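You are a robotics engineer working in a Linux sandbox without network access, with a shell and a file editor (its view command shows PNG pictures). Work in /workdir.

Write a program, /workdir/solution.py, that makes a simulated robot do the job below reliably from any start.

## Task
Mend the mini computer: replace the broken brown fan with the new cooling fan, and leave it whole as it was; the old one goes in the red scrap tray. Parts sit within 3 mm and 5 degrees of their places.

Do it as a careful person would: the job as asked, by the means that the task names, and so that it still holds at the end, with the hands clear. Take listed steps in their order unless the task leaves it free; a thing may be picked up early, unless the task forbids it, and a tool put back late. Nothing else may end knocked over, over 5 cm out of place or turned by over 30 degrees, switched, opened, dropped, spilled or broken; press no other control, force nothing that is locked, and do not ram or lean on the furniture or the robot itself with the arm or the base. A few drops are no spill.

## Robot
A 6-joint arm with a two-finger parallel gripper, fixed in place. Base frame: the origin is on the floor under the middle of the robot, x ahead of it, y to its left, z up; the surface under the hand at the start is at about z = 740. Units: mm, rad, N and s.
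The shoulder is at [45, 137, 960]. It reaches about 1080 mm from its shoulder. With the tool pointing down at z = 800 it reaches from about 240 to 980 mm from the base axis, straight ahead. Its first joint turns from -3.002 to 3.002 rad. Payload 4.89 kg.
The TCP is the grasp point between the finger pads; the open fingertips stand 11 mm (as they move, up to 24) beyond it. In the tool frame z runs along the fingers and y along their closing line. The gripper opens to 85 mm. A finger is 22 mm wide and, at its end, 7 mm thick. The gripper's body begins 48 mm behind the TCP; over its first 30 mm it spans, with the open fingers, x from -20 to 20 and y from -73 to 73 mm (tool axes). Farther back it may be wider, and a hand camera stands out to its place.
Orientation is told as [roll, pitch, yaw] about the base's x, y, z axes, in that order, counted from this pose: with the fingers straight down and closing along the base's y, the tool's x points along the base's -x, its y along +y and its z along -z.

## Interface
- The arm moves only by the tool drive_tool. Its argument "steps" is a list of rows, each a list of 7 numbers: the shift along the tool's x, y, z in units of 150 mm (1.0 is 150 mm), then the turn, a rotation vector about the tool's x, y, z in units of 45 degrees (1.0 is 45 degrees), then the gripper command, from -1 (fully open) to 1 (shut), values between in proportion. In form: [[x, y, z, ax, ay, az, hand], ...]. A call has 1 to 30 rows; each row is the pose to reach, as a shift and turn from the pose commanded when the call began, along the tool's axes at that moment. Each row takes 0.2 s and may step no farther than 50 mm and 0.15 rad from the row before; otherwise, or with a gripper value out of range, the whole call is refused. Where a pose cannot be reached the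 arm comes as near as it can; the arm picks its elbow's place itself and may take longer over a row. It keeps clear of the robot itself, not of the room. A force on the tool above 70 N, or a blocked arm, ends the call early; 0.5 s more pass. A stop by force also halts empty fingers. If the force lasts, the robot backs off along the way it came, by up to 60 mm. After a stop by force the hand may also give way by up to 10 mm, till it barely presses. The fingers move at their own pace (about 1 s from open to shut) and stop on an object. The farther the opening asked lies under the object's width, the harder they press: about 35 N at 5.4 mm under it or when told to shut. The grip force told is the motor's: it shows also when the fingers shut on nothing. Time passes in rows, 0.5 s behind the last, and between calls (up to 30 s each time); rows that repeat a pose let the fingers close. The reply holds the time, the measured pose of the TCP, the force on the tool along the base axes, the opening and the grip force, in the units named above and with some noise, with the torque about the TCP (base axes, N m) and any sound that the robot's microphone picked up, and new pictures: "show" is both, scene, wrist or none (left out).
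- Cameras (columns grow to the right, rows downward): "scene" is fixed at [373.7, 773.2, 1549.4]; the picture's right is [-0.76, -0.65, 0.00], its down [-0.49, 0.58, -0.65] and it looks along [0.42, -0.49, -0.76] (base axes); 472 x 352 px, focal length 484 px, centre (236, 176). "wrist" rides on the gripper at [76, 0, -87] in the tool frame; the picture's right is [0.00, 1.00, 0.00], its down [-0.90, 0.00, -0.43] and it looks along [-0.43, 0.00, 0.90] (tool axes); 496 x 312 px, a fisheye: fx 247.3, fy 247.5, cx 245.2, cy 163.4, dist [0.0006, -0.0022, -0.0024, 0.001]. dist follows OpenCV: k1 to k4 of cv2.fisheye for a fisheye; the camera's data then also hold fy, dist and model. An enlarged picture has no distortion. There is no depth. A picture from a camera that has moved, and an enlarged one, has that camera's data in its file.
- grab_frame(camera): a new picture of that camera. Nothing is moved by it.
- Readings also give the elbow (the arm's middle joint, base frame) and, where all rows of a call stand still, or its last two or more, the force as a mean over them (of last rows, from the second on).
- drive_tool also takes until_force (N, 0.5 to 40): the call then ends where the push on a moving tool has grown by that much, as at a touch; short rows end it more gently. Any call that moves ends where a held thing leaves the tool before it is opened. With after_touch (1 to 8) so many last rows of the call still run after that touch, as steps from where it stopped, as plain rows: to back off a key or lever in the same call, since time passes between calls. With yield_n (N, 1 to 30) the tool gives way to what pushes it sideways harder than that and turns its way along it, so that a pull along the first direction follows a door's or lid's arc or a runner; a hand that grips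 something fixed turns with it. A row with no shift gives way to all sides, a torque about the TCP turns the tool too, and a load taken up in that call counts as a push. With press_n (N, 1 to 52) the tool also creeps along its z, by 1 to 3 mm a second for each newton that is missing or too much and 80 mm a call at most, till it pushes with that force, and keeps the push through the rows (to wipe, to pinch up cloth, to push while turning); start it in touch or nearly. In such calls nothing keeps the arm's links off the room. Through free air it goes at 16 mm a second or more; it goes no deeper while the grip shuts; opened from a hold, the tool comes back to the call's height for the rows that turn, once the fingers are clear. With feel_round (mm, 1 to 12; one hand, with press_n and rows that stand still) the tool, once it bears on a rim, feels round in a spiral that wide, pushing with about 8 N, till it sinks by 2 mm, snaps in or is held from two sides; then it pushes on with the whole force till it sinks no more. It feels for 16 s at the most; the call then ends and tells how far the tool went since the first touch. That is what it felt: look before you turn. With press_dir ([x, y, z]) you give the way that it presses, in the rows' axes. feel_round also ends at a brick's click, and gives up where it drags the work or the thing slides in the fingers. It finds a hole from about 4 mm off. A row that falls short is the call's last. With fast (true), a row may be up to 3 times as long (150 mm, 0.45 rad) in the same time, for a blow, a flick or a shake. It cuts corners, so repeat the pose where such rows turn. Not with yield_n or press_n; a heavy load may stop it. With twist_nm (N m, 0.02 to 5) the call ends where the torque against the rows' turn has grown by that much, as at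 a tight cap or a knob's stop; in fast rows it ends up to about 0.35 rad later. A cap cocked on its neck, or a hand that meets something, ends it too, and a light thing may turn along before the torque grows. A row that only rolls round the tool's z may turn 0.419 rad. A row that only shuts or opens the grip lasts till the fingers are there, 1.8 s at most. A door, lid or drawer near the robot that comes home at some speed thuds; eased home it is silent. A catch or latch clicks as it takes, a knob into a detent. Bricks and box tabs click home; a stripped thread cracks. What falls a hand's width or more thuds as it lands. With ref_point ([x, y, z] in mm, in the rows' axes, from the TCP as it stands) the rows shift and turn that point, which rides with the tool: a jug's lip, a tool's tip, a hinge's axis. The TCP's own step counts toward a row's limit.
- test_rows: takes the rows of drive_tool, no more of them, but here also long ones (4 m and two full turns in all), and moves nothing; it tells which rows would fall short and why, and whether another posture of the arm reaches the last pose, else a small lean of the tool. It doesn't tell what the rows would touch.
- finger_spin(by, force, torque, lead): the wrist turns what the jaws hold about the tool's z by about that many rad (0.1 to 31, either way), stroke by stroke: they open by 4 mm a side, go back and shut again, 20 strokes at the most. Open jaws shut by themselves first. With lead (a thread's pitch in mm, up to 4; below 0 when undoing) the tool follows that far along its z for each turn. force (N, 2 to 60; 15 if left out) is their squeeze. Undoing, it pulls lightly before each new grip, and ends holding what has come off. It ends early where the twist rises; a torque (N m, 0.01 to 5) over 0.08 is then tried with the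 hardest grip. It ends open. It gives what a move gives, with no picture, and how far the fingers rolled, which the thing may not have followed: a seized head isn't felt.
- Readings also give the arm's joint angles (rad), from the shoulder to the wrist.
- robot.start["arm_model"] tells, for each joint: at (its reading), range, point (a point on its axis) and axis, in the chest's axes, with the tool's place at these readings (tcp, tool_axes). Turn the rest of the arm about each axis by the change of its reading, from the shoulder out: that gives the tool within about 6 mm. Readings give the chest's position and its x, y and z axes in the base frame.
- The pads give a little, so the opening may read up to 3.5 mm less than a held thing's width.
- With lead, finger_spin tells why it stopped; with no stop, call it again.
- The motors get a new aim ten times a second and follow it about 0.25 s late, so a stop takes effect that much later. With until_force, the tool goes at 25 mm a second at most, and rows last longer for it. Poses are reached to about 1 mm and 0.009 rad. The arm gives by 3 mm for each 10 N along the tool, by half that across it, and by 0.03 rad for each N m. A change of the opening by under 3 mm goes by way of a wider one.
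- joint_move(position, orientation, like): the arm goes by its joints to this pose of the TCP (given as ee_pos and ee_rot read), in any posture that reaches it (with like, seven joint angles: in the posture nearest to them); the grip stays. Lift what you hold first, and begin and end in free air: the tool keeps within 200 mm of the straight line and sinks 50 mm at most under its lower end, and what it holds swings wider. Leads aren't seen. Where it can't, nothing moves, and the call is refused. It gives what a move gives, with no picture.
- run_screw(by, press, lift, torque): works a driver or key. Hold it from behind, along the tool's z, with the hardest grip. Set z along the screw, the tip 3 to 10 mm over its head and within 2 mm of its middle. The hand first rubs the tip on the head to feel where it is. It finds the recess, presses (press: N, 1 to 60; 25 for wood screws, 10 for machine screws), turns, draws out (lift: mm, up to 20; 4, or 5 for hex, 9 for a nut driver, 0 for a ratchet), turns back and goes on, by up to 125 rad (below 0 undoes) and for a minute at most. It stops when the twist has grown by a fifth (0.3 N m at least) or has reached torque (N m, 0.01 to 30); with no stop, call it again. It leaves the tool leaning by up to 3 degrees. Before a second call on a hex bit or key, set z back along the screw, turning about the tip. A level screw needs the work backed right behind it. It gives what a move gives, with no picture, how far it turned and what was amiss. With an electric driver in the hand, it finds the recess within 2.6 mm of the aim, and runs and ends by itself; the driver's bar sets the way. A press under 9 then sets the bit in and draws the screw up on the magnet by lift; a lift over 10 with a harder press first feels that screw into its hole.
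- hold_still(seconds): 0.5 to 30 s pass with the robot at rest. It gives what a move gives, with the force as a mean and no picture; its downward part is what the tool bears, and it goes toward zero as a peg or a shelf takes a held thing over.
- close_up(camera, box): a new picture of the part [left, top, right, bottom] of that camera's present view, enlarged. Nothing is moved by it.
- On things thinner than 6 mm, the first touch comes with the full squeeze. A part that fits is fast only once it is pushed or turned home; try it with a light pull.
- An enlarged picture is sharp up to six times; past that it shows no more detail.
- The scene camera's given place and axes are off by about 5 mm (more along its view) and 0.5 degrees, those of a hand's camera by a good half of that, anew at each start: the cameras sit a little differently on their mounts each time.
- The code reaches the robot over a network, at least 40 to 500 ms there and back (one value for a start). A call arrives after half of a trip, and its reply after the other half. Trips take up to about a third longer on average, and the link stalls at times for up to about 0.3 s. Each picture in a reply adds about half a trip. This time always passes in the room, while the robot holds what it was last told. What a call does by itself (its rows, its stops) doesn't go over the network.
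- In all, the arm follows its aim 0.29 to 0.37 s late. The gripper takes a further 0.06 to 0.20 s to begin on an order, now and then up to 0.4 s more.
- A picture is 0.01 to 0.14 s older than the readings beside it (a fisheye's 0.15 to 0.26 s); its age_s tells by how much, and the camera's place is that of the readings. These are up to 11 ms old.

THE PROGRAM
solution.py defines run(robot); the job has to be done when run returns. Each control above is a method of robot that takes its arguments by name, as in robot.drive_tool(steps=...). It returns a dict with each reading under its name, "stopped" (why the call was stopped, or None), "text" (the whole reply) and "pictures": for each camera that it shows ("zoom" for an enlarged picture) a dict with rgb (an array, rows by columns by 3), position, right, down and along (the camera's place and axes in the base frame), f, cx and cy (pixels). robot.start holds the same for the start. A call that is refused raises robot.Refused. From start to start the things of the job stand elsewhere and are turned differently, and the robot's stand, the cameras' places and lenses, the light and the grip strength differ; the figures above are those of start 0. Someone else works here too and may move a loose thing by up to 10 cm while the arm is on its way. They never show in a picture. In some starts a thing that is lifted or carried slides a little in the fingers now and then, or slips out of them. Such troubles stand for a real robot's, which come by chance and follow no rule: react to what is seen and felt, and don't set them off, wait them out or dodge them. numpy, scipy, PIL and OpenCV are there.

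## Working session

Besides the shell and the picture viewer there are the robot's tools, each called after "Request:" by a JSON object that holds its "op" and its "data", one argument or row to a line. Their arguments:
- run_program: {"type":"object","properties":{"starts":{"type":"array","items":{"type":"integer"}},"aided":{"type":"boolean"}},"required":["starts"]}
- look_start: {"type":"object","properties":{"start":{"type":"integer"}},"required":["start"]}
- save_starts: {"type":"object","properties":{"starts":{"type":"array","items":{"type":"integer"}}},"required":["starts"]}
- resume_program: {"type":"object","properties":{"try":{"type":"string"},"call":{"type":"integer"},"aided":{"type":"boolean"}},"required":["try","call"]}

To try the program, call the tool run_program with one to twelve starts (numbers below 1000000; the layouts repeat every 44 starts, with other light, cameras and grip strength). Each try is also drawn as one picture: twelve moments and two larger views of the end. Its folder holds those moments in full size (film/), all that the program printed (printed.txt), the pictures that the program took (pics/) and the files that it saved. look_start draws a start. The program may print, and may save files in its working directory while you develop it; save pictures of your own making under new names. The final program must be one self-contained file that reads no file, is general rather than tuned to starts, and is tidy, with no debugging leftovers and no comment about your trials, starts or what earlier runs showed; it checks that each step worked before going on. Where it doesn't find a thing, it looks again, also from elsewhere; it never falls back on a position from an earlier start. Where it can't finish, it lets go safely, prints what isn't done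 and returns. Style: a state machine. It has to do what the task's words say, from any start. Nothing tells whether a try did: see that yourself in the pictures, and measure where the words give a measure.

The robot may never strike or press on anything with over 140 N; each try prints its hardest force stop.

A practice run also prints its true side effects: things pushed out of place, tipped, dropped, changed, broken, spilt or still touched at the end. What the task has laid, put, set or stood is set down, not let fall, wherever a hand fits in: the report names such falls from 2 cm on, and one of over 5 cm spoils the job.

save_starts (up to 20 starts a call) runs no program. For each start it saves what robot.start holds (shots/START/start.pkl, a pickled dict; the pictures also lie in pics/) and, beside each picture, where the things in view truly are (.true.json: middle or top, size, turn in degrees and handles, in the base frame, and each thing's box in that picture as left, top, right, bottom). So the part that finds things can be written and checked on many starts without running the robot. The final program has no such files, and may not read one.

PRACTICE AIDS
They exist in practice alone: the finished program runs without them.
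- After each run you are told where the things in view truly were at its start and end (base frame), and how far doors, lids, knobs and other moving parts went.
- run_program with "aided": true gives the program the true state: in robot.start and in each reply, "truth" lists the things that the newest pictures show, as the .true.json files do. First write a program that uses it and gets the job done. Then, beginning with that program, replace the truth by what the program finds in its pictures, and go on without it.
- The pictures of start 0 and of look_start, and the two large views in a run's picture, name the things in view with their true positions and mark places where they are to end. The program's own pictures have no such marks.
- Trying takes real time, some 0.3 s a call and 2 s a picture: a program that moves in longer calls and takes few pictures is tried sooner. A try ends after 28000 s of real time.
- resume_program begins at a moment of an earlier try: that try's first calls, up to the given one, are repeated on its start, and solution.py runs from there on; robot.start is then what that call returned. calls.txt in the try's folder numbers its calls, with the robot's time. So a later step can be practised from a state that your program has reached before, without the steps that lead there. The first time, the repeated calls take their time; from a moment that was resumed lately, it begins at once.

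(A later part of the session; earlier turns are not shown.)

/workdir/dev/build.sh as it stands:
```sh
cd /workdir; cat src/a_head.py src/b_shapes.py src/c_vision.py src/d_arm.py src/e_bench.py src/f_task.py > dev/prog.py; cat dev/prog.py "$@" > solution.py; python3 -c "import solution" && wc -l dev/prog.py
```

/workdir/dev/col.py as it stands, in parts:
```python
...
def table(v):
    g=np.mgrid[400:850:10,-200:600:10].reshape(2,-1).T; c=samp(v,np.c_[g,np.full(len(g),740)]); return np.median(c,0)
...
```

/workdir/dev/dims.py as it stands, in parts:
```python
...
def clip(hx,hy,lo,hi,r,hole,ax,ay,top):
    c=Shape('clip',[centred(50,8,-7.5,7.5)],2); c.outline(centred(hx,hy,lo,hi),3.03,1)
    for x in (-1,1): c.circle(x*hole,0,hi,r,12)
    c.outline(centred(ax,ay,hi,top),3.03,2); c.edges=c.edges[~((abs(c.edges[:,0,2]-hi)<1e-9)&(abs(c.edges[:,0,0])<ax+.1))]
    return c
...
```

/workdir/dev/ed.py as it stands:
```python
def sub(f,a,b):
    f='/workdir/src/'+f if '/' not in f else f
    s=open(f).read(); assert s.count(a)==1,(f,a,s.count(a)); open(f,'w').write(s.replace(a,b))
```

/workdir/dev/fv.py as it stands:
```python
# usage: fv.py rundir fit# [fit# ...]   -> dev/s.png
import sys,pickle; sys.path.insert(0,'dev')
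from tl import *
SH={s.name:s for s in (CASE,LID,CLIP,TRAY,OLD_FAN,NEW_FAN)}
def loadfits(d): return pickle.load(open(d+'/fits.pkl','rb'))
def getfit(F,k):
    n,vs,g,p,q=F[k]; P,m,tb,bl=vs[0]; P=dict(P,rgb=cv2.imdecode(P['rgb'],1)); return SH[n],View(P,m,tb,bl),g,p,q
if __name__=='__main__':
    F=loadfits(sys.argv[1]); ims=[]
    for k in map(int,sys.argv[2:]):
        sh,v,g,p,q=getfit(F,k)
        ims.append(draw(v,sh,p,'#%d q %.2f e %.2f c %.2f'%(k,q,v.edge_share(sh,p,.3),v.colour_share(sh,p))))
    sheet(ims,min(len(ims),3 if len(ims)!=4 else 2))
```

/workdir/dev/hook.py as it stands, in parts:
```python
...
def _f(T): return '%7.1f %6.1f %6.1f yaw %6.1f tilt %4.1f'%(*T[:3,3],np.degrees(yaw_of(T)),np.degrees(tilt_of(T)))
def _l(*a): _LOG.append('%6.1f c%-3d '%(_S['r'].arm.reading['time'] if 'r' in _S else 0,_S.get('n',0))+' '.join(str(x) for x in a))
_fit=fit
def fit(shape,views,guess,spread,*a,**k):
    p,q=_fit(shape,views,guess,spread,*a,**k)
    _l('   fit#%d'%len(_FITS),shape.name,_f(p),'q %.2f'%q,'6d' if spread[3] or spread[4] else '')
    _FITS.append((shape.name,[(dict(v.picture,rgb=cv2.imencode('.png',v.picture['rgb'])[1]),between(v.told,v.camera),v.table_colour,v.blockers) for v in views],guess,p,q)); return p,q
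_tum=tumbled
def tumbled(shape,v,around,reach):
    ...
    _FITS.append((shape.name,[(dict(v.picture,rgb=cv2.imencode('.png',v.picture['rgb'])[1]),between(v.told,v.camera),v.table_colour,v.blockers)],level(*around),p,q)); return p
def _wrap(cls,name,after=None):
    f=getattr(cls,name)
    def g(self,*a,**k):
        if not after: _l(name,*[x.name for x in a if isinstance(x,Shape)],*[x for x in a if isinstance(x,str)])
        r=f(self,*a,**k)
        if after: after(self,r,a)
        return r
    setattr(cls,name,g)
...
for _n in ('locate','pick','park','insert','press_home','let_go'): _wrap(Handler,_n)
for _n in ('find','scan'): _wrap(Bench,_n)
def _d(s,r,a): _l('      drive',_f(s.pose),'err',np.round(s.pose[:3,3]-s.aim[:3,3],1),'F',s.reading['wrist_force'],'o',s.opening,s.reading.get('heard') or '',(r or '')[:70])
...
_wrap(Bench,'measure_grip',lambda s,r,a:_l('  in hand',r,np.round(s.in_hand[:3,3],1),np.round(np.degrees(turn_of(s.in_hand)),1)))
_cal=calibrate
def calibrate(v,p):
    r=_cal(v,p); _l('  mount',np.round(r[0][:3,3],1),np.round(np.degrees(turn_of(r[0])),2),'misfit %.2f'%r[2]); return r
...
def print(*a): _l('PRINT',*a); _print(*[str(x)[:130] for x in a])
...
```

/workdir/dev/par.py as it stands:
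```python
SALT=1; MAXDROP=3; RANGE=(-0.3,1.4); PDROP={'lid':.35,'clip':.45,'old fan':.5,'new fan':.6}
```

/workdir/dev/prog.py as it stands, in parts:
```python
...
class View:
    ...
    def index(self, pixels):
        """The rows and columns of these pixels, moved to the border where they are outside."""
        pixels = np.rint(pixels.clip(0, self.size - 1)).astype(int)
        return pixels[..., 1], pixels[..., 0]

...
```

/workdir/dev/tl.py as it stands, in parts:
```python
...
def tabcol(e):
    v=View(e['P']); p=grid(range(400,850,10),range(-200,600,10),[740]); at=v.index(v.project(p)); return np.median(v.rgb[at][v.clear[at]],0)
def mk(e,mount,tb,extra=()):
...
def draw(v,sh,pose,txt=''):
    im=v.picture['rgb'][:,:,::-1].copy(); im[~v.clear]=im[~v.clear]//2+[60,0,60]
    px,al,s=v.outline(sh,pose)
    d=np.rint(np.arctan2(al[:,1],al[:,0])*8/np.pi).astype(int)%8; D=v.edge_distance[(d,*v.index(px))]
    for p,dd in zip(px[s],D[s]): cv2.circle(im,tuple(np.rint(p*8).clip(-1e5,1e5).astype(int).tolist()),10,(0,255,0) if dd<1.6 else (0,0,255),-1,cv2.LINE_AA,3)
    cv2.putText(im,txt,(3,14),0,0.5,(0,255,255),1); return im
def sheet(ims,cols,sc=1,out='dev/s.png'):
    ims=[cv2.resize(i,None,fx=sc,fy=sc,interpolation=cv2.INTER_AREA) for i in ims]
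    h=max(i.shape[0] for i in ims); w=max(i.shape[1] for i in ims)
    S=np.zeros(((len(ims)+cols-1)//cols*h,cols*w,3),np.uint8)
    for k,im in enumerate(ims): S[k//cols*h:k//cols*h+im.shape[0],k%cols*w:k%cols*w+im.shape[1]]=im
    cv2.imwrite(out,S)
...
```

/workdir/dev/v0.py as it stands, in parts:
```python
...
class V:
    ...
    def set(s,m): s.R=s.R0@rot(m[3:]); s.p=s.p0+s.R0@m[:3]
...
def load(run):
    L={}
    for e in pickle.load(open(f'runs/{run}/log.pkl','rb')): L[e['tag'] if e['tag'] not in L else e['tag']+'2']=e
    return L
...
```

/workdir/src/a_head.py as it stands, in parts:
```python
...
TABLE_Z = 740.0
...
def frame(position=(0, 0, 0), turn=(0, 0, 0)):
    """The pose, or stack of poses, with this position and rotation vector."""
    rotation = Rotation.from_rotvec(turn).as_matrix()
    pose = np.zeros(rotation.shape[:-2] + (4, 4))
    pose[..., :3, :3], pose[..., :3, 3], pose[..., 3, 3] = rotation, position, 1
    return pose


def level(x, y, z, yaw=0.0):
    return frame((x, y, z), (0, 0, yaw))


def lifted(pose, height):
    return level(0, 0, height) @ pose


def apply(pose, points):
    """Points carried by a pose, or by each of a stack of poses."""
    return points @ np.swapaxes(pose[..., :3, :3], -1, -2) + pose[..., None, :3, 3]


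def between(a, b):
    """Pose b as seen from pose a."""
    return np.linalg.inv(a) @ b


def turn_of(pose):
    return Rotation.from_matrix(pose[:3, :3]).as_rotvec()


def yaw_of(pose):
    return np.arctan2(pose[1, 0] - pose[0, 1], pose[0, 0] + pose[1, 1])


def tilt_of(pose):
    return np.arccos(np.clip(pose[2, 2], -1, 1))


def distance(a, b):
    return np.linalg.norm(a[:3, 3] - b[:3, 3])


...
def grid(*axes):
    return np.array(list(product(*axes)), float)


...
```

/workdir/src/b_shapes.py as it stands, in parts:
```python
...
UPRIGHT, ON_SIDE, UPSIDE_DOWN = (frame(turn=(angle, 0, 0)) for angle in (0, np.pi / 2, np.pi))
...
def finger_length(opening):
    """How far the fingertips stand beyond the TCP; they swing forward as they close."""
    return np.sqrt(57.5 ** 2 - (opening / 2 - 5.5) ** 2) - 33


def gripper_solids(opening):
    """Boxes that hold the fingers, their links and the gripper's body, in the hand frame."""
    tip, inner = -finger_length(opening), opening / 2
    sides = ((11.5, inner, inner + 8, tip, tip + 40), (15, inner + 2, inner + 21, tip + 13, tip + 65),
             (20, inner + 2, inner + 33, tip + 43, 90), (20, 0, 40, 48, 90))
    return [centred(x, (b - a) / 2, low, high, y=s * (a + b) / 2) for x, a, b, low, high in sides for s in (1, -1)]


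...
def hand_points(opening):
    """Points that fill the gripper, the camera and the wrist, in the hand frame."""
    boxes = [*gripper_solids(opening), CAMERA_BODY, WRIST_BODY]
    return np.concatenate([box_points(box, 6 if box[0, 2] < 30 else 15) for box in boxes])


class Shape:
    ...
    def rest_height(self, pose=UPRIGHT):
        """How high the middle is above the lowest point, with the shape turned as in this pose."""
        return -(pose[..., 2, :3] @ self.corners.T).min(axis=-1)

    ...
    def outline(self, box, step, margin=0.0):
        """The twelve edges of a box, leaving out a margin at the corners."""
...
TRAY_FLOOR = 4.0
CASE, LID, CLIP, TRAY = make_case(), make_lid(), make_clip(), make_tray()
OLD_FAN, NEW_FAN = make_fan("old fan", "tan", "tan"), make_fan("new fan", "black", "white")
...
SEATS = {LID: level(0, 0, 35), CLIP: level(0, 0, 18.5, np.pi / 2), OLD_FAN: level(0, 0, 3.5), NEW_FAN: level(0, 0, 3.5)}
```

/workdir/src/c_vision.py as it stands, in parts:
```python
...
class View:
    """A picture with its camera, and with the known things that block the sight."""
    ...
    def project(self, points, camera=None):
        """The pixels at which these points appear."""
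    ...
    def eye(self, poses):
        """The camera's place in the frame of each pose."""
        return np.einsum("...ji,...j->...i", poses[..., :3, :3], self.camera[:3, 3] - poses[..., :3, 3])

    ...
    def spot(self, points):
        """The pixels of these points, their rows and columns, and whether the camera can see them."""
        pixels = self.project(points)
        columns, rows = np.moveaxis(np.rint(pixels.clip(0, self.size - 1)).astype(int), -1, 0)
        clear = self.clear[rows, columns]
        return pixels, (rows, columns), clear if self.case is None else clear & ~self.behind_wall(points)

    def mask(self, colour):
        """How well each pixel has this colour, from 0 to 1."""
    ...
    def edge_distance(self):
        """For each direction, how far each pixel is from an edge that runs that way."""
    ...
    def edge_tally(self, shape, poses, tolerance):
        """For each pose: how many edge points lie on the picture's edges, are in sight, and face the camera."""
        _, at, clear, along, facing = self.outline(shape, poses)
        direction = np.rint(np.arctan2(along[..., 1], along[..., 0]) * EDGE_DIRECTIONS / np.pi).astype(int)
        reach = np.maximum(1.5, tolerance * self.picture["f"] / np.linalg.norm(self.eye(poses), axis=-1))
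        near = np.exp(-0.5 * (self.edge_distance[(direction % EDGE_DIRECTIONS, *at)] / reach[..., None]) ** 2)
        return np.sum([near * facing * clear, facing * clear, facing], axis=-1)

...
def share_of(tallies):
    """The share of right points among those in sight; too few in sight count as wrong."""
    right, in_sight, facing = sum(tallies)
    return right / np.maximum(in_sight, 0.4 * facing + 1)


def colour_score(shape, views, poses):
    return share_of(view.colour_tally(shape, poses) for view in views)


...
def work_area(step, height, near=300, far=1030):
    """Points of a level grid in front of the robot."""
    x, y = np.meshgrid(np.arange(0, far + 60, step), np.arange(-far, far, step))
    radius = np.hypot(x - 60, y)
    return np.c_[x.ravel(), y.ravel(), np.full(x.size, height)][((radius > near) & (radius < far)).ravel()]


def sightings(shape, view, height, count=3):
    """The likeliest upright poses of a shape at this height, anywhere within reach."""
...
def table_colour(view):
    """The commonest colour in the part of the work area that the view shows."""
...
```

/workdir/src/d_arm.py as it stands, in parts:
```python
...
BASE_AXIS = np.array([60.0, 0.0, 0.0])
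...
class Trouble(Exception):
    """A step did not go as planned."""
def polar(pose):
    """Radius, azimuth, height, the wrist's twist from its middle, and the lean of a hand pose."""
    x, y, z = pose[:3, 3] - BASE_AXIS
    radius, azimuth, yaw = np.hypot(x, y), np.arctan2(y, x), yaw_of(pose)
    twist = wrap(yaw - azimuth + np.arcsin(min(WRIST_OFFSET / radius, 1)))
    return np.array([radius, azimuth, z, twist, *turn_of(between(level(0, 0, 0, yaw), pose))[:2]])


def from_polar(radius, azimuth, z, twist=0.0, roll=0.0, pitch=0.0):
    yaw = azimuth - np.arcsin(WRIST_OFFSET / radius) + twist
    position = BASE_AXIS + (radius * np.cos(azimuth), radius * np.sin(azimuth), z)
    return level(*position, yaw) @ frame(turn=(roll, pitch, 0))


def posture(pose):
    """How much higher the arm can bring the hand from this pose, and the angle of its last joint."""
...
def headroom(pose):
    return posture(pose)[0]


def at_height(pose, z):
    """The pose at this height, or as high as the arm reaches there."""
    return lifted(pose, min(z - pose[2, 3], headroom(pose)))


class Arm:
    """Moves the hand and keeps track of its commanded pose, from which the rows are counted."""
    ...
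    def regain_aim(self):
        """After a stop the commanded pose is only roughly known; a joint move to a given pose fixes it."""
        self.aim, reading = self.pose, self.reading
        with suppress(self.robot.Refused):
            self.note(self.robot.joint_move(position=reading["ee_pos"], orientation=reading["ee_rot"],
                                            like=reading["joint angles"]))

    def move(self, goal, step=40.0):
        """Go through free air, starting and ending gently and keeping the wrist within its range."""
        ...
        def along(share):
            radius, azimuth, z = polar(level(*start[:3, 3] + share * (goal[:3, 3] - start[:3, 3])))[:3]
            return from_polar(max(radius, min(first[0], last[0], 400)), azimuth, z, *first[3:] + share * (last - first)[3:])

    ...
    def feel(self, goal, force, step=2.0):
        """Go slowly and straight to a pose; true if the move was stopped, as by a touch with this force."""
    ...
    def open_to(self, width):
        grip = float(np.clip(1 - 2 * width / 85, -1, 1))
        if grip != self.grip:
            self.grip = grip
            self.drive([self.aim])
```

```bash
cd /workdir && cat > src/e_bench.py <<'EOF'
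# ------------------------------------------------------------------------------------------- bench

GOOD_FIT = 0.72             # the least score at which a thing counts as seen
FAIR_FIT = 0.58             # the same for a part that is seen from several sides, or between the fingers
LOOKOUT_Z = 1020.0
FALL_REACH = 150.0          # how far from the hand a fallen part is sought


def inside(points, pose, box, margin=0.0):
    local = apply(np.linalg.inv(pose), points)
    return ((local > box[0] - margin) & (local < box[1] + margin)).all(axis=-1)


def gap_to(shape, pose, points):
    """The level distance from each point to the outline of a shape."""
    outside = abs(apply(np.linalg.inv(level(*pose[:3, 3], yaw_of(pose))), points))[..., :2] - shape.half[:2]
    return np.linalg.norm(np.maximum(outside, 0), axis=-1)


def seat_height(part):
    return TABLE_Z + CASE.half[2] + SEATS[part][2, 3]


def flattened(shape, pose):
    """The nearest pose in which a thing lies flat on the table, in the tray or on its seat."""
    heights = [TABLE_Z + shape.rest_height()]
    if shape in SEATS:
        heights += [heights[0] + TRAY_FLOOR, seat_height(shape)]
    return level(*pose[:2, 3], min(heights, key=lambda z: abs(z - pose[2, 3])), yaw_of(pose))


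def lies_flat(shape, pose):
    return tilt_of(pose) < 0.05 and distance(pose, flattened(shape, pose)) < 2


class Bench:
    """What is known about the things on the table, and the ways to look for them."""

    def __init__(self, robot, arm):
        self.robot, self.arm = robot, arm
        self.lenses = robot.start["pictures"]
        self.camera_in_hand = between(arm.pose, View(self.lenses["wrist"]).told)
        self.mounts = {"wrist": np.eye(4), "scene": np.eye(4)}
        self.table_colours = {}
        self.poses = {}
        self.held, self.in_hand = None, None
        self.cells = work_area(10, TABLE_Z, 200, 1100)
        self.bare = np.zeros(len(self.cells), bool)

    def view(self, camera, reply, target=None):
        hand = self.arm.pose
        blockers = [(hand, box) for box in gripper_solids(self.arm.opening)]
        if self.held not in (None, target):
            blockers += [(hand @ self.in_hand, box) for box in self.held.solids]
        picture, = reply["pictures"].values()
        case = self.poses.get(CASE) if target in SEATS else None
        return View(picture, self.mounts[camera], self.table_colours.get(camera), blockers, case)

    def wide_view(self, camera):
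        """The whole picture; the hand camera's also adds to the map of the bare table."""
        view = self.view(camera, self.robot.grab_frame(camera=camera))
        if CASE not in self.poses or camera not in self.table_colours:
            view.table_colour = self.table_colours[camera] = table_colour(view)
        if camera == "wrist" and LID in self.poses:
            _, at, clear = view.spot(self.cells)
            self.bare |= clear & (view.mask("table")[at] > 0.5)
        return view

    def close_view(self, shape, pose, margin, camera="wrist"):
        """An enlarged picture of a shape's place; the whole picture if that place is out of sight."""
        lens = View(self.lenses[camera])
        place = self.arm.pose @ self.camera_in_hand if camera == "wrist" else lens.told
        corners = apply(pose, shape.corners)[:, None] + grid((-margin, margin), (-margin, margin), [0])
        pixels = lens.project(corners.reshape(-1, 3), place @ self.mounts[camera]).clip(0, lens.size)
        low, high = pixels.min(axis=0), pixels.max(axis=0)
        if (high - low).min() < 12:
            return self.wide_view(camera)
        return self.view(camera, self.robot.close_up(camera=camera, box=[int(v) for v in (*low, *high)]), shape)

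    def record(self, shape, pose):
        """Note a pose, turned as little as may be from the last one; what lies in a case or tray goes along."""
        last = self.poses.get(shape)
        if lies_flat(shape, pose):
            pose = flattened(shape, pose)
        if last is not None:
            pose = min((pose @ alike for alike in shape.alike), key=lambda p: np.linalg.norm(turn_of(between(last, p))))
        if last is not None and shape not in SEATS:
            for part, place in self.poses.items():
                if part in SEATS and gap_to(shape, last, place[None, :3, 3])[0] == 0:
                    self.poses[part] = pose @ between(last, place)
        self.poses[shape] = pose

    def measure(self, shape, guess=None, spread=6.0, camera="wrist"):
        """Measure a thing that lies flat near where it is expected, without moving; true if it was seen there."""
        guess = self.poses[shape] if guess is None else guess
        view = self.close_view(shape, guess, 2 * spread + 3, camera)
        pose, quality = fit(shape, [view], guess, (spread, spread, 0, 0, 0, min(0.15, spread / shape.radius)))
        if quality > GOOD_FIT:
            self.record(shape, pose)
        return quality > GOOD_FIT

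    def is_still_there(self, part):
        known = self.poses[part]
        pose, quality = fit(part, [self.close_view(part, known, 10)], known, (2, 2, 2, 0.03, 0.03, 0.03))
        return quality > FAIR_FIT and distance(pose, known) < 5

    def measure_grip(self):
        """Measure how the held part sits in the fingers; true if it was seen there."""
        hand = self.arm.pose
        guess = hand @ self.in_hand
        view = self.close_view(self.held, guess, 10)
        aligned = abs(self.in_hand[1, :3])
        pose, quality = fit(self.held, [view], guess, np.r_[6 - 5 * aligned, 0.02 + 0.13 * aligned])
        if quality > FAIR_FIT:
            self.in_hand, self.poses[self.held] = between(hand, pose), pose
        return quality > FAIR_FIT

    def scan(self, shape, camera, view=None):
        """Look for an upright thing all over a camera's picture; true if it was found."""
        view = view or self.wide_view(camera)
        heights = [TABLE_Z + shape.rest_height()]
        if shape is LID and CLIP not in self.poses:
            heights.insert(0, seat_height(LID))
        return any(self.measure(shape, pose, 5.0, camera) for z in heights for pose in sightings(shape, view, z))

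    def lookouts(self, shape):
        """Hand poses from which to look for a thing: near where it was, and then all over the table."""
        known = self.poses.get(shape, next(iter(self.poses.values()), self.arm.pose))
        radius, azimuth = polar(known)[:2]
        nearby = [(np.clip(radius - 40, 450, 760), azimuth + side) for side in (0, 0.2, -0.2)]
        others = sorted(product((500, 700), np.arange(-0.6, 1.5, 0.5)), key=lambda place: abs(place[1] - azimuth))
        return [from_polar(*place, LOOKOUT_Z if self.held is None else 900) for place in nearby + others]

    def find(self, shape, most=None):
        """Look for an upright thing with both cameras, from one place after another; true if it was found."""
        for lookout in self.lookouts(shape)[:most]:
            self.arm.move(lookout)
            if self.scan(shape, "wrist") or self.scan(shape, "scene"):
                return True
        return False

    def study(self, part):
        """Look from three sides for a part that lies any way up near its last place; true if it was found."""
        pose, twists = level(*self.poses[part][:2, 3], TABLE_Z + 35), [-2.1, 0.0, 2.1]
        for reach in FALL_REACH, 25.0:
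            views = []
            for twist in twists:
                radius, azimuth = polar(from_polar(*polar(pose)[:3], twist) @ level(-40, 0, 0))[:2]
                self.arm.move(from_polar(np.clip(radius, 400, 850), azimuth, LOOKOUT_Z, twist))
                views.append(self.close_view(part, pose, reach))
            pose, quality = fit_fallen(part, views, pose[:3, 3], reach)
            twists.reverse()
        if quality > FAIR_FIT:
            self.record(part, pose)
        return quality > FAIR_FIT

    def skyline(self):
        """The height of the highest thing on the table."""
        return max(apply(pose, s.corners)[:, 2].max() for s, pose in self.poses.items() if s is not self.held)

    def crowding(self, hand, opening, ignore):
        """How many points of the hand would be in the table or in other things."""
        points = apply(hand, hand_points(opening))
        points = points[points[:, 2] < self.skyline() + 2]
        hit = points[:, 2] < TABLE_Z + 0.5
        for shape, pose in self.poses.items():
            if shape is not ignore and inside(points, pose, [-shape.half, shape.half], 1.5).any():
                for box in shape.solids:
                    hit |= inside(points, pose, box, 1.5)
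        return hit.sum()

    def parking_place(self, part):
        """An upright pose on the bare table, near the part and with room all round."""
        others = {s: p for s, p in self.poses.items() if s is not part}
        taken = ~self.bare | (np.min([gap_to(s, p, self.cells) for s, p in others.items()], axis=0) == 0)
        room = cKDTree(self.cells[taken]).query(self.cells)[0] - np.hypot(*part.half[:2])
        radius, here = np.linalg.norm((self.cells - BASE_AXIS)[:, :2], axis=1), self.poses[part][:3, 3]
        cost = np.linalg.norm(self.cells - here, axis=1) + 0.3 * radius - 4 * np.minimum(room, 50)
        for shape, share in product(set(others) - {CASE}, (0.3, 0.5, 0.7)):
            cost += 60 * (gap_to(shape, others[shape], here + share * (self.cells - here)) < part.half[0])
        cost[(room < 15) | (radius < 400) | (radius > 850)] = np.inf
        if np.isinf(cost.min()):
            raise Trouble(f"there is no room for the {part.name}")
        return level(*self.cells[cost.argmin(), :2], TABLE_Z + part.rest_height(), yaw_of(self.poses[part]))


EOF
cat > src/f_task.py <<'EOF'
# ---------------------------------------------------------------------------------------- handling

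FINGER_ROOM = 16.0          # how much wider than a part the fingers open
HOVER_Z = 852.0             # the least height from which the empty hand looks at a thing
CLEARANCE = 16.0            # how far the hand and its load pass over the highest thing on the table
SNAP_FORCE = 20.0           # the push, in N, that takes the clip and the lid home
UNUSABLE = 100.0            # the cost of a pose that the arm cannot take


def awkwardness(hand):
    """A cost for a twisted wrist and for a leaning hand, the more so if it leans away from the robot."""
    room, twist = posture(hand)
    outward = hand[:3, 2] @ level(0, 0, 0, polar(hand)[1])[:3, 0]
    unusable = max(abs(twist), abs(polar(hand)[3])) > 2.8 or tilt_of(hand) > 0.9 or room < 10
    return abs(twist) + 3 * tilt_of(hand) + 6 * max(outward, 0) + UNUSABLE * unusable


class Handler:
    """Picks parts up and puts them down, looking before and checking after."""

    def __init__(self, robot):
        self.arm = Arm(robot)
        self.bench = Bench(robot, self.arm)
        self.seats = {part: [seat] for part, seat in SEATS.items()}
        self.seats[NEW_FAN] = [SEATS[NEW_FAN] @ alike for alike in NEW_FAN.alike]
        self.width = 0.0
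        self.failed_grips = []

    def travel_height(self, hand):
        """The height at which the hand, turned as in this pose, clears everything with what it holds."""
        bench = self.bench
        points, least = hand_points(50), HOVER_Z
        if bench.held is not None:
            points, least = np.r_[points, apply(bench.in_hand, bench.held.corners)], TABLE_Z
        return max(least, bench.skyline() + CLEARANCE - (points @ hand[2, :3]).min())

    def hover(self, hand):
        """The pose above everything from which the hand comes down to this one; None if that is out of reach."""
        height = self.travel_height(hand)
        above = at_height(hand @ level(0, 0, (height - hand[2, 3]) / max(hand[2, 2], 0.6)), height)
        return above if above[2, 3] > height - 6 else None

    def glide(self, goal):
        if not np.allclose(goal[:3], self.arm.aim[:3], atol=[0.01, 0.01, 0.01, 1.5]):
            self.arm.move(goal, 40 if self.bench.held is None else 25)
        self.check_hold()

    def rise(self):
        aim = self.arm.aim
        self.glide(lifted(aim, max(at_height(aim, self.travel_height(aim))[2, 3] - aim[2, 3], 0)))

    def travel(self, hand):
        """Rise clear of everything and go to the point from which the hand comes down to this pose."""
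        above = self.hover(hand)
        if above is None:
            raise Trouble("the arm does not reach over that place")
        self.rise()
        self.glide(above)

    def lost_hold(self):
        """True if the fingers have just lost their part."""
        bench, part = self.bench, self.bench.held
        if part is None or abs(self.arm.opening - self.width) < 4:
            return False
        bench.record(part, self.arm.pose @ bench.in_hand)
        bench.held = None
        return True

    def check_hold(self):
        if self.lost_hold():
            raise Trouble("the part slipped out of the fingers")

    def hand_cost(self, hand, width, part):
        """A cost for having the hand in this pose, with the fingers open round a part."""
        cost = awkwardness(hand)
        if cost >= UNUSABLE or self.hover(hand) is None:
            return cost + 10 * UNUSABLE
        return cost + self.bench.crowding(hand, width + FINGER_ROOM, part)

    def best_grip(self, part):
        """The grip with room for the fingers that suits the arm, here and at the part's seat."""
        pose, case = self.bench.poses[part], self.bench.poses[CASE]

        def cost(grip):
            hand = pose @ grip.hand
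            later = min(awkwardness(case @ seat @ grip.hand) for seat in self.seats[part])
            failures = sum(np.allclose(failed, hand, atol=[0.1, 0.1, 0.1, 4]) for failed in self.failed_grips)
            return grip.cost + self.hand_cost(hand, grip.width, part) + min(later, 20) / 2 + 4 * failures

        return min((grip for grip in part.grips if tilt_of(pose @ grip.hand) < 1.3), key=cost)

    def viewpoint(self, shape):
        pose = self.bench.poses[shape]
        if shape in SEATS:
            return pose @ self.best_grip(shape).hand
        return min((pose @ level(0, 0, 20, yaw) for yaw in (np.pi / 2, -np.pi / 2)), key=awkwardness)

    def measure_from_above(self, shape):
        """Go over a thing that lies flat and measure it; true if it was seen there."""
        for _ in range(3):
            known = self.bench.poses[shape]
            self.travel(self.viewpoint(shape))
            if not self.bench.measure(shape):
                return False
            if distance(known, self.bench.poses[shape]) < 15:
                break
        return True

    def locate(self, shape):
        """Measure a thing, searching for it if it is not where it was: nearby, fallen over, and anywhere."""
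        bench = self.bench
        if lies_flat(shape, bench.poses[shape]):
            if self.measure_from_above(shape) or bench.find(shape, 1) and self.measure_from_above(shape):
                return
        self.rise()
        if shape in SEATS and bench.study(shape):
            return
        if not (bench.find(shape) and self.measure_from_above(shape)):
            raise Trouble(f"the {shape.name} is nowhere to be seen")

    def pick(self, part):
        """Take a part that has just been located, and lift it clear."""
        arm, bench = self.arm, self.bench
        grip = self.best_grip(part)
        self.width, hand = grip.width, bench.poses[part] @ grip.hand
        if self.hand_cost(hand, grip.width, part) > 10 * UNUSABLE:
            raise Trouble(f"the hand cannot get at the {part.name}")
        self.failed_grips.append(hand)
        self.travel(hand)
        arm.open_to(grip.width + FINGER_ROOM)
        if arm.feel(hand, 5, step=3) and distance(arm.pose, hand) > 3:
            raise Trouble(f"the fingers met something on their way to the {part.name}")
        if not bench.is_still_there(part):
            raise Trouble(f"the {part.name} is no longer between the fingers")
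        arm.open_to(0)
        if abs(arm.opening - grip.width) > 4:
            raise Trouble(f"the fingers missed the {part.name}")
        bench.held, bench.in_hand = part, between(arm.pose, bench.poses[part])
        stuck = arm.feel(lifted(arm.aim, min(14, headroom(arm.aim))), 30)
        arm.sounds = ""
        self.check_hold()
        if stuck:
            self.let_go()
            raise Trouble(f"the {part.name} does not come free")
        self.failed_grips.pop()
        self.rise()
        bench.measure_grip()

    def hangs_askew(self):
        return tilt_of(self.bench.in_hand) > 0.32

    def check_straight(self):
        if self.hangs_askew():
            raise Trouble(f"the {self.bench.held.name} hangs askew and has to be taken anew")

    def hand_for(self, places):
        """The place that suits the hand best, and the hand's pose with the held part there."""
        to_hand, part = np.linalg.inv(self.bench.in_hand), self.bench.held
        best = min(places, key=lambda place: 8 * tilt_of(place) + self.hand_cost(place @ to_hand, self.width, part))
        return best, best @ to_hand

    def lower(self, place, force, step):
        """Lower the held part to a place until it touches; gives how far above that place it stopped."""
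        arm, bench = self.arm, self.bench
        touched = arm.feel(lifted(place, -12 - 0.6 * force) @ np.linalg.inv(bench.in_hand), force, step)
        self.check_hold()
        if abs((arm.pose @ bench.in_hand)[2, 3] - place[2, 3]) > 2:
            bench.measure_grip()
        return (arm.pose @ bench.in_hand)[2, 3] - place[2, 3] if touched else np.inf

    def let_go(self, place=None):
        """Open the fingers and draw them back; a held part is then expected at the place, if one is given."""
        arm, bench = self.arm, self.bench
        if bench.held is not None:
            bench.record(bench.held, arm.pose @ bench.in_hand if place is None else place)
            bench.held = None
        arm.open_to(self.width + FINGER_ROOM)
        back = min(25, headroom(arm.aim))
        if arm.aim[2, 3] < HOVER_Z and back > 1:
            arm.feel(arm.aim @ level(0, 0, back), 15, step=4)
        arm.regain_aim()

    def set_down(self, places, leeway=5.0):
        """Set the held part down in one of these poses; false if it meets something higher than the leeway."""
        place, hand = self.hand_for(places)
        self.travel(hand)
        self.bench.measure_grip()
        if self.lower(place, 4, 3) > leeway:
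            self.rise()
            return False
        self.let_go(place)
        return True

    def park(self):
        """Lay the held part on a free piece of the table, as nearly upright as the hand can."""
        bench, part = self.bench, self.bench.held
        for leeway in 5, 10, 40:
            place = bench.parking_place(part)
            places = [place @ alike for alike in part.alike]
            if self.hangs_askew():
                turns = product(np.arange(8) * np.pi / 4, np.linspace(-0.88, 0.88, 23))
                places += [level(0, 0, 0, yaw) @ frame(turn=(0, pitch, 0)) @ bench.in_hand for yaw, pitch in turns]
                for pose in places:
                    pose[:3, 3] = *place[:2, 3], TABLE_Z + part.rest_height(pose)
            if self.set_down(places, leeway):
                return
            bench.bare &= gap_to(part, place, bench.cells) > 0
        raise Trouble(f"the {part.name} cannot be set down")

    def insert(self, snap_force=0):
        """Put the held part on its seat in the case, measuring anew after each miss."""
        arm, bench, part = self.arm, self.bench, self.bench.held
        for nudge in (0, 0), (0, 0), (0.8, 0.8), (-0.8, -0.8):
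            self.check_straight()
            self.travel(self.hand_for([bench.poses[CASE] @ seat for seat in self.seats[part]])[1])
            if part is not LID and not bench.measure(CASE, spread=3.0):
                self.locate(CASE)
                continue
            if not bench.measure_grip():
                raise Trouble(f"the {part.name} does not sit in the fingers as it should")
            self.check_straight()
            place, hand = self.hand_for([bench.poses[CASE] @ seat @ level(*nudge, 0) for seat in self.seats[part]])
            arm.feel(at_height(hand, min(arm.aim[2, 3], hand[2, 3] + 14)), 5)
            self.check_hold()
            if abs(self.lower(place, 8, 1.2)) < 2.5:
                if snap_force:
                    self.lower(place, snap_force, 1.2)
                self.let_go(place)
                return
            arm.feel(at_height(arm.aim, arm.aim[2, 3] + 8), 30)
            arm.regain_aim()
        raise Trouble(f"the {part.name} does not go onto its seat")

    def press_home(self, part):
        """Push on a part's handle with the shut fingers."""
        arm, pose = self.arm, self.bench.poses[part]
        top = min((pose @ alike @ level(0, 0, part.half[2] + finger_length(0)) for alike in part.alike), key=awkwardness)
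        self.travel(top)
        arm.open_to(0)
        arm.feel(lifted(top, -18), SNAP_FORCE, step=1.5)
        arm.feel(at_height(top, top[2, 3] + 8), 15)
        arm.regain_aim()


# ----------------------------------------------------------------------------------- state machine

class Repair(Handler):
    """Each state looks whether its step is done.  If so it names the next state; if not it works at it."""

    MOST_VISITS = 12

    def run(self):
        steps = {
            self.survey: "find the computer, the new fan and the tray",
            self.calibrate_camera: "calibrate the hand camera",
            self.open_lid: "take the lid off",
            self.look_inside: "look into the case",
            self.remove_clip: "take the fan clip off",
            self.scrap_old_fan: "put the old fan in the tray",
            self.fit_new_fan: "fit the new fan",
            self.fit_clip: "put the clip back",
            self.close_lid: "put the lid back",
            self.inspect: "check the result",
        }
        state, visits = self.survey, Counter()
        while state is not None and visits[state] < self.MOST_VISITS:
            visits[state] += 1
            try:
                state = state()
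            except (Trouble, self.arm.robot.Refused) as trouble:
                print(f"Trouble with the step to {steps[state]}: {trouble}")
                self.recover()
        self.withdraw()
        if state is None:
            print("Done: the new fan is in, the computer is closed and the old fan is in the tray.")
        else:
            print("Not done:", "; ".join(list(steps.values())[list(steps).index(state):]))

    def survey(self):
        arm, bench = self.arm, self.bench
        bench.poses.clear()
        scene = bench.wide_view("scene")
        for shape in LID, TRAY, NEW_FAN:
            bench.scan(shape, "scene", scene)
        if LID not in bench.poses and not bench.find(LID):
            raise Trouble("the computer is nowhere to be seen")
        azimuth = polar(bench.poses[LID])[1]
        for radius, side in (680, 0), (520, 0.2), (520, -0.2):
            arm.move(from_polar(radius, azimuth + side, LOOKOUT_Z))
            view = bench.wide_view("wrist")
            for shape in LID, TRAY, NEW_FAN:
                if shape not in bench.poses or (side == 0 and not bench.measure(shape, spread=10.0)):
                    bench.scan(shape, "wrist", view)
            bench.poses[CASE] = lifted(bench.poses[LID], -SEATS[LID][2, 3])
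        for shape in TRAY, NEW_FAN:
            if shape not in bench.poses and not bench.find(shape):
                raise Trouble(f"the {shape.name} is nowhere to be seen")
        return self.calibrate_camera

    def calibrate_camera(self):
        bench = self.bench
        lid, views, poses = bench.poses[LID], [], []
        radius, azimuth = polar(lid)[:2]
        for back, height, turn in (50, 900, np.pi / 2), (70, 890, 0), (0, 860, 0):
            hands = [level(*from_polar(radius - back, azimuth, 800)[:3, 3], yaw_of(lid) + turn + k) for k in (0, np.pi)]
            self.arm.move(at_height(min(hands, key=awkwardness), height))
            views.append(bench.close_view(LID, lid, 15))
            pose, quality = fit(LID, views[-1:], lid, (6, 6, 3, 0.005, 0.005, 0.06))
            if quality < GOOD_FIT:
                return self.survey
            poses.append(pose)
        mount, lid, misfit = calibrate(views, poses)
        if misfit > 0.8:
            return self.survey
        bench.mounts["wrist"] = mount
        bench.poses.update({LID: lid, CASE: lifted(lid, -SEATS[LID][2, 3])})
        return self.open_lid

    def lies_aside(self, part):
        pose, case = self.bench.poses[part], self.bench.poses[CASE]
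        on_table = abs(pose[2, 3] - TABLE_Z - part.rest_height()) < 3 and tilt_of(pose) < 0.06
        return on_table and gap_to(CASE, case, pose[None, :3, 3])[0] > 5

    def is_seated(self, part):
        offset = between(self.bench.poses[CASE] @ SEATS[part], self.bench.poses[part])
        return distance(offset, UPRIGHT) < 2.2 and any(np.linalg.norm(turn_of(offset @ a)) < 0.05 for a in part.alike)

    def in_tray(self, part):
        corners = apply(between(self.bench.poses[TRAY], self.bench.poses[part]), part.corners)
        return (abs(corners[:, :2]) < TRAY.half[:2] - 2).all() and corners[:, 2].min() < -5

    def open_lid(self):
        self.locate(LID)
        if self.lies_aside(LID):
            return self.look_inside
        self.pick(LID)
        self.park()
        return self.open_lid

    def look_inside(self):
        """The closed case looks the same both ways round; its insides tell which way it stands."""
        bench = self.bench
        closed = bench.poses[CASE]
        self.travel(self.viewpoint(CASE))
        if not any(bench.measure(CASE, closed @ alike) for alike in LID.alike):
            self.locate(CASE)
        case = bench.poses[CASE]
        self.seats[LID] = [SEATS[LID] @ LID.alike[int(between(closed, case)[0, 0] < 0)]]
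        bench.poses.update({part: case @ SEATS[part] for part in (CLIP, OLD_FAN)})
        return self.remove_clip

    def remove_clip(self):
        self.locate(CLIP)
        if self.lies_aside(CLIP):
            return self.scrap_old_fan
        self.pick(CLIP)
        self.park()
        return self.remove_clip

    def bin_old_fan(self):
        """Work at the old fan; true once it is seen in the tray."""
        self.locate(OLD_FAN)
        self.locate(TRAY)
        if self.in_tray(OLD_FAN):
            return True
        self.pick(OLD_FAN)
        for _ in range(3):
            self.check_straight()
            middle = lifted(self.bench.poses[TRAY], TRAY_FLOOR - TRAY.half[2] + OLD_FAN.half[2])
            if self.set_down([middle @ alike for alike in OLD_FAN.alike]):
                return False
            self.locate(TRAY)
        raise Trouble("the old fan cannot be set down in the tray")

    def scrap_old_fan(self):
        return self.fit_new_fan if self.bin_old_fan() else self.scrap_old_fan

    def fit_new_fan(self):
        self.locate(NEW_FAN)
        if self.is_seated(NEW_FAN):
            return self.fit_clip
        self.pick(NEW_FAN)
        self.insert()
        return self.fit_new_fan

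    def snap_on(self, part):
        """Work at a part that snaps on; true once it is seen on its seat and was heard to snap."""
        arm = self.arm
        self.locate(part)
        if self.is_seated(part):
            if arm.sounds.rfind("snap") <= arm.sounds.rfind("pop"):
                self.press_home(part)
            if arm.sounds.rfind("snap") > arm.sounds.rfind("pop"):
                return True
        self.pick(part)
        self.insert(SNAP_FORCE)
        return False

    def fit_clip(self):
        return self.close_lid if self.snap_on(CLIP) else self.fit_clip

    def close_lid(self):
        if self.lies_aside(LID):
            self.locate(CASE)
        return self.inspect if self.snap_on(LID) else self.close_lid

    def inspect(self):
        return None if self.bin_old_fan() else self.inspect

    def recover(self):
        """Free the hand, so that the step can begin afresh; at the last, lower the part right where it is."""
        arm = self.arm
        for attempts_left in 3, 2, 1, 0:
            try:
                if self.lost_hold() or self.bench.held is None:
                    self.let_go()
                elif attempts_left:
                    self.park()
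                else:
                    arm.feel(at_height(arm.aim, TABLE_Z), 4)
                    self.let_go()
                return
            except (Trouble, arm.robot.Refused) as trouble:
                print(f"Trouble in freeing the hand: {trouble}")

    def withdraw(self):
        try:
            self.rise()
            self.arm.move(from_polar(550, polar(self.arm.aim)[1], LOOKOUT_Z))
            self.arm.open_to(85)
        except (Trouble, self.arm.robot.Refused) as trouble:
            print(f"Trouble in withdrawing the hand: {trouble}")


def run(robot):
    Repair(robot).run()
EOF
python3 - <<'EOF'
import sys; sys.path.insert(0,'dev')
from ed import sub
sub('src/e_bench.py','''        return max(apply(pose, s.corners)[:, 2].max() for s, pose in self.poses.items() if s is not self.held)''','''        tops = [apply(pose, shape.corners)[:, 2].max() for shape, pose in self.poses.items() if shape is not self.held]
        return max(tops, default=TABLE_Z)''')
sub('dev/hook.py','''_fit=fit
def fit(shape,views,guess,spread,*a,**k):
    p,q=_fit(shape,views,guess,spread,*a,**k)
''','''_fit=fit
def _vs(views): return [(dict(v.picture,rgb=cv2.imencode('.png',v.picture['rgb'])[1]),between(v.told,v.camera),v.table_colour,v.blockers,v.case) for v in views]
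def fit(shape,views,guess,spread,*a,**k):
    p,q=_fit(shape,views,guess,spread,*a,**k)
    if _S.get('in'): _l('      attitude',_f(p),'q %.2f'%q); return p,q
''')
s=open('dev/hook.py').read()
a=s.index("    _FITS.append((shape.name,[(dict(v.picture"); b=s.index("def _wrap")
s=s[:a]+'''    _FITS.append((shape.name,_vs(views),guess,p,q)); return p,q
_tum=fit_fallen
def fit_fallen(shape,views,around,reach):
    _S['in']=1; t=_tm.process_time(); p,q=_tum(shape,views,around,reach); _S['in']=0
    _l('   fit#%d'%len(_FITS),shape.name,_f(p),'q %.2f'%q,'FALLEN',reach,'%.0fs'%(_tm.process_time()-t))
    _FITS.append((shape.name,_vs(views),level(*around),p,q)); return p,q
'''+s[b:]
s=s.replace("for _n in ('find','scan')","for _n in ('find','scan','study')")
s=s.replace("_cal=calibrate","_bg=Handler.best_grip\ndef _bg2(s,part):\n    g=_bg(s,part); h=s.bench.poses[part]@g.hand\n    if g.cost>0.01: _l('  grip w',g.width,'rel tilt %.0f'%np.degrees(tilt_of(g.hand)),_f(h),'cost %.1f'%s.hand_cost(h,g.width,part))\n    return g\nHandler.best_grip=_bg2\n_cal=calibrate")
open('dev/hook.py','w').write(s)
s=open('dev/tl.py').read()
a=s.index("    px,al,s=v.outline"); b=s.index("    for p,dd in zip")
s=s[:a]+"    px,at,cl,al,fa=v.outline(sh,pose); s=cl&fa\n    d=np.rint(np.arctan2(al[:,1],al[:,0])*8/np.pi).astype(int)%8; D=v.edge_distance[(d,*at)]\n"+s[b:]
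s=s.replace("at=v.index(v.project(p)); return np.median(v.rgb[at][v.clear[at]],0)","_,at,c=v.spot(p); return np.median(v.rgb[at][c],0)")
open('dev/tl.py','w').write(s)
open('dev/fv.py','w').write('''# usage: fv.py rundir fit# [fit# ...]   -> dev/s.png
import sys,pickle; sys.path.insert(0,'dev')
from tl import *
SH={s.name:s for s in (CASE,LID,CLIP,TRAY,OLD_FAN,NEW_FAN)}
def loadfits(d): return pickle.load(open(d+'/fits.pkl','rb'))
def getfit(F,k):
    n,vs,g,p,q=F[k]; return SH[n],[View(dict(v[0],rgb=cv2.imdecode(v[0]['rgb'],1)),*v[1:]) for v in vs],g,p,q
def shares(sh,vs,p): return share_of(v.edge_tally(sh,p,.3) for v in vs),colour_score(sh,vs,p)
if __name__=='__main__':
    F=loadfits(sys.argv[1]); ims=[]
    for k in map(int,sys.argv[2:]):
        sh,vs,g,p,q=getfit(F,k)
        for v in vs: ims.append(draw(v,sh,p,'#%d q %.2f e %.2f c %.2f'%(k,q,*shares(sh,[v],p))))
    sheet(ims,min(len(ims),3 if len(ims)!=4 else 2))
''')
EOF
sh dev/build.sh dev/hook.py; awk 'length>120{print FILENAME": "FNR": "length}' src/*.py
```

```text
1267 dev/prog.py
src/c_vision.py: 235: 127
src/d_arm.py: 92: 124
src/d_arm.py: 95: 130
src/f_task.py: 237: 121
```

```bash
cd /workdir && sh dev/build.sh dev/hook.py dev/par.py dev/drop.py
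```

```text
1267 dev/prog.py
```

Request:
{"op": "run_program", "data": {
  "starts": [24,25,26,20],
  "aided": true
}}

```text
start 24: the program ran to its end; ended at 660 s after 253 calls; force stops 0; side effects: none; picture: runs/017_start24/film.png
truly, at the start (base frame, mm): mini computer case middle [703.0, 641.0, 770.0], turned -64.0 degrees; cooling fan middle [653.0, 454.0, 747.0], turned 67.0 degrees; vented lid middle [703.0, 641.0, 805.0], turned -64.0 degrees; red scrap tray top [596.0, 267.0, 744.0], turned -122.0 degrees; red scrap tray middle [596.0, 267.0, 752.0], turned -122.0 degrees
truly, at the end (base frame, mm): mini computer case middle [703.0, 641.0, 770.0], turned -64.0 degrees; vented lid middle [703.0, 641.0, 805.0], turned -64.0 degrees; broken brown fan middle [596.0, 267.0, 751.0], turned -122.0 degrees; red scrap tray top [596.0, 267.0, 744.0], turned -122.0 degrees; red scrap tray middle [596.0, 267.0, 752.0], turned -122.0 degrees
Trouble with the step to take the fan clip off: the held thing left the tool
Trouble with the step to fit the new fan: the new fan is no longer between the fingers
Trouble with the step to fit the new fan: the held thing left the tool
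Trouble with the step to put the clip back: the held thing left the tool
Trouble with the step to put the clip back: the clip hangs askew and has to be taken anew
Done: the new fan is in, the computer is closed and the old fan is in the tray.

start 25: the program ran to its end; ended at 1186 s after 356 calls; force stops 0; side effects: none; picture: runs/017_start25/film.png
truly, at the start (base frame, mm): mini computer case middle [723.0, 575.0, 770.0], turned -79.0 degrees; cooling fan middle [720.0, 417.0, 747.0], turned -82.0 degrees; vented lid middle [723.0, 575.0, 805.0], turned -79.0 degrees; red scrap tray top [774.0, 198.0, 744.0], turned -85.0 degrees; red scrap tray middle [774.0, 198.0, 752.0], turned -85.0 degrees
truly, at the end (base frame, mm): mini computer case middle [722.0, 581.0, 770.0], turned -80.0 degrees; cooling fan middle [705.0, 528.0, 769.0], turned -170.0 degrees; blue fan clip middle [538.0, 670.0, 747.0], turned -80.0 degrees; vented lid middle [510.0, 480.0, 752.0], turned -79.0 degrees; broken brown fan middle [771.0, 197.0, 751.0], turned -85.0 degrees; red scrap tray top [774.0, 198.0, 744.0], turned -85.0 degrees; red scrap tray middle [774.0, 198.0, 752.0], turned -85.0 degrees
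Trouble with the step to take the fan clip off: the held thing left the tool
Trouble with the step to fit the new fan: the held thing left the tool
Trouble with the step to fit the new fan: the arm does not reach there
Trouble with the step to fit the new fan: the new fan hangs askew and has to be taken anew
Trouble with the step to fit the new fan: the new fan hangs askew and has to be taken anew
Trouble with the step to fit the new fan: the held thing left the tool
Trouble with the step to fit the new fan: the fingers missed the new fan
Trouble with the step to fit the new fan: the fingers missed the new fan
Trouble with the step to fit the new fan: the fingers missed the new fan
Trouble with the step to fit the new fan: the fingers missed the new fan
Trouble with the step to fit the new fan: the fingers missed the new fan
Trouble with the step to fit the new fan: the fingers missed the new fan
Trouble with the step to fit the new fan: the new fan is no longer between the fingers
Not done: fit the new fan; put the clip back; put the lid back; check the result

start 26: the program ran to its end; ended at 683 s after 253 calls; force stops 0; side effects: none; picture: runs/017_start26/film.png
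truly, at the start (base frame, mm): mini computer case middle [599.0, 487.0, 770.0], turned -148.0 degrees; cooling fan middle [650.0, 315.0, 747.0], turned -157.0 degrees; vented lid middle [599.0, 487.0, 805.0], turned -148.0 degrees; red scrap tray top [502.0, 230.0, 744.0], turned -90.0 degrees
truly, at the end (base frame, mm): mini computer case middle [599.0, 487.0, 770.0], turned -148.0 degrees; vented lid middle [599.0, 487.0, 805.0], turned -148.0 degrees; broken brown fan middle [504.0, 230.0, 751.0], turned -90.0 degrees; red scrap tray top [502.0, 230.0, 744.0], turned -90.0 degrees; red scrap tray middle [502.0, 230.0, 752.0], turned -90.0 degrees
Trouble with the step to take the lid off: the held thing left the tool
Trouble with the step to put the clip back: the held thing left the tool
Trouble with the step to put the clip back: the held thing left the tool
Trouble with the step to put the clip back: the clip hangs askew and has to be taken anew
Done: the new fan is in, the computer is closed and the old fan is in the tray.

start 20: the program ran to its end; ended at 965 s after 333 calls; force stops 0; side effects: none; picture: runs/017_start20/film.png
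truly, at the start (base frame, mm): mini computer case middle [732.0, 546.0, 770.0], turned -40.0 degrees; cooling fan middle [743.0, 268.0, 747.0], turned 148.0 degrees; vented lid middle [732.0, 546.0, 805.0], turned -40.0 degrees; red scrap tray top [573.0, 279.0, 744.0], turned 9.0 degrees; red scrap tray middle [573.0, 279.0, 752.0], turned 9.0 degrees
truly, at the end (base frame, mm): mini computer case middle [733.0, 547.0, 770.0], turned -40.0 degrees; vented lid middle [733.0, 547.0, 805.0], turned -40.0 degrees; broken brown fan middle [573.0, 280.0, 751.0], turned 9.0 degrees; red scrap tray top [573.0, 279.0, 744.0], turned 9.0 degrees; red scrap tray middle [573.0, 279.0, 752.0], turned 9.0 degrees
Trouble with the step to take the lid off: the held thing left the tool
Trouble with the step to put the old fan in the tray: the held thing left the tool
Trouble with the step to put the clip back: the held thing left the tool
Trouble with the step to put the clip back: the clip is no longer between the fingers
Trouble with the step to put the clip back: the clip is no longer between the fingers
Trouble with the step to put the clip back: the clip hangs askew and has to be taken anew
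Trouble with the step to put the clip back: the arm does not reach there
Trouble with the step to put the clip back: the clip hangs askew and has to be taken anew
Done: the new fan is in, the computer is closed and the old fan is in the tray.
```

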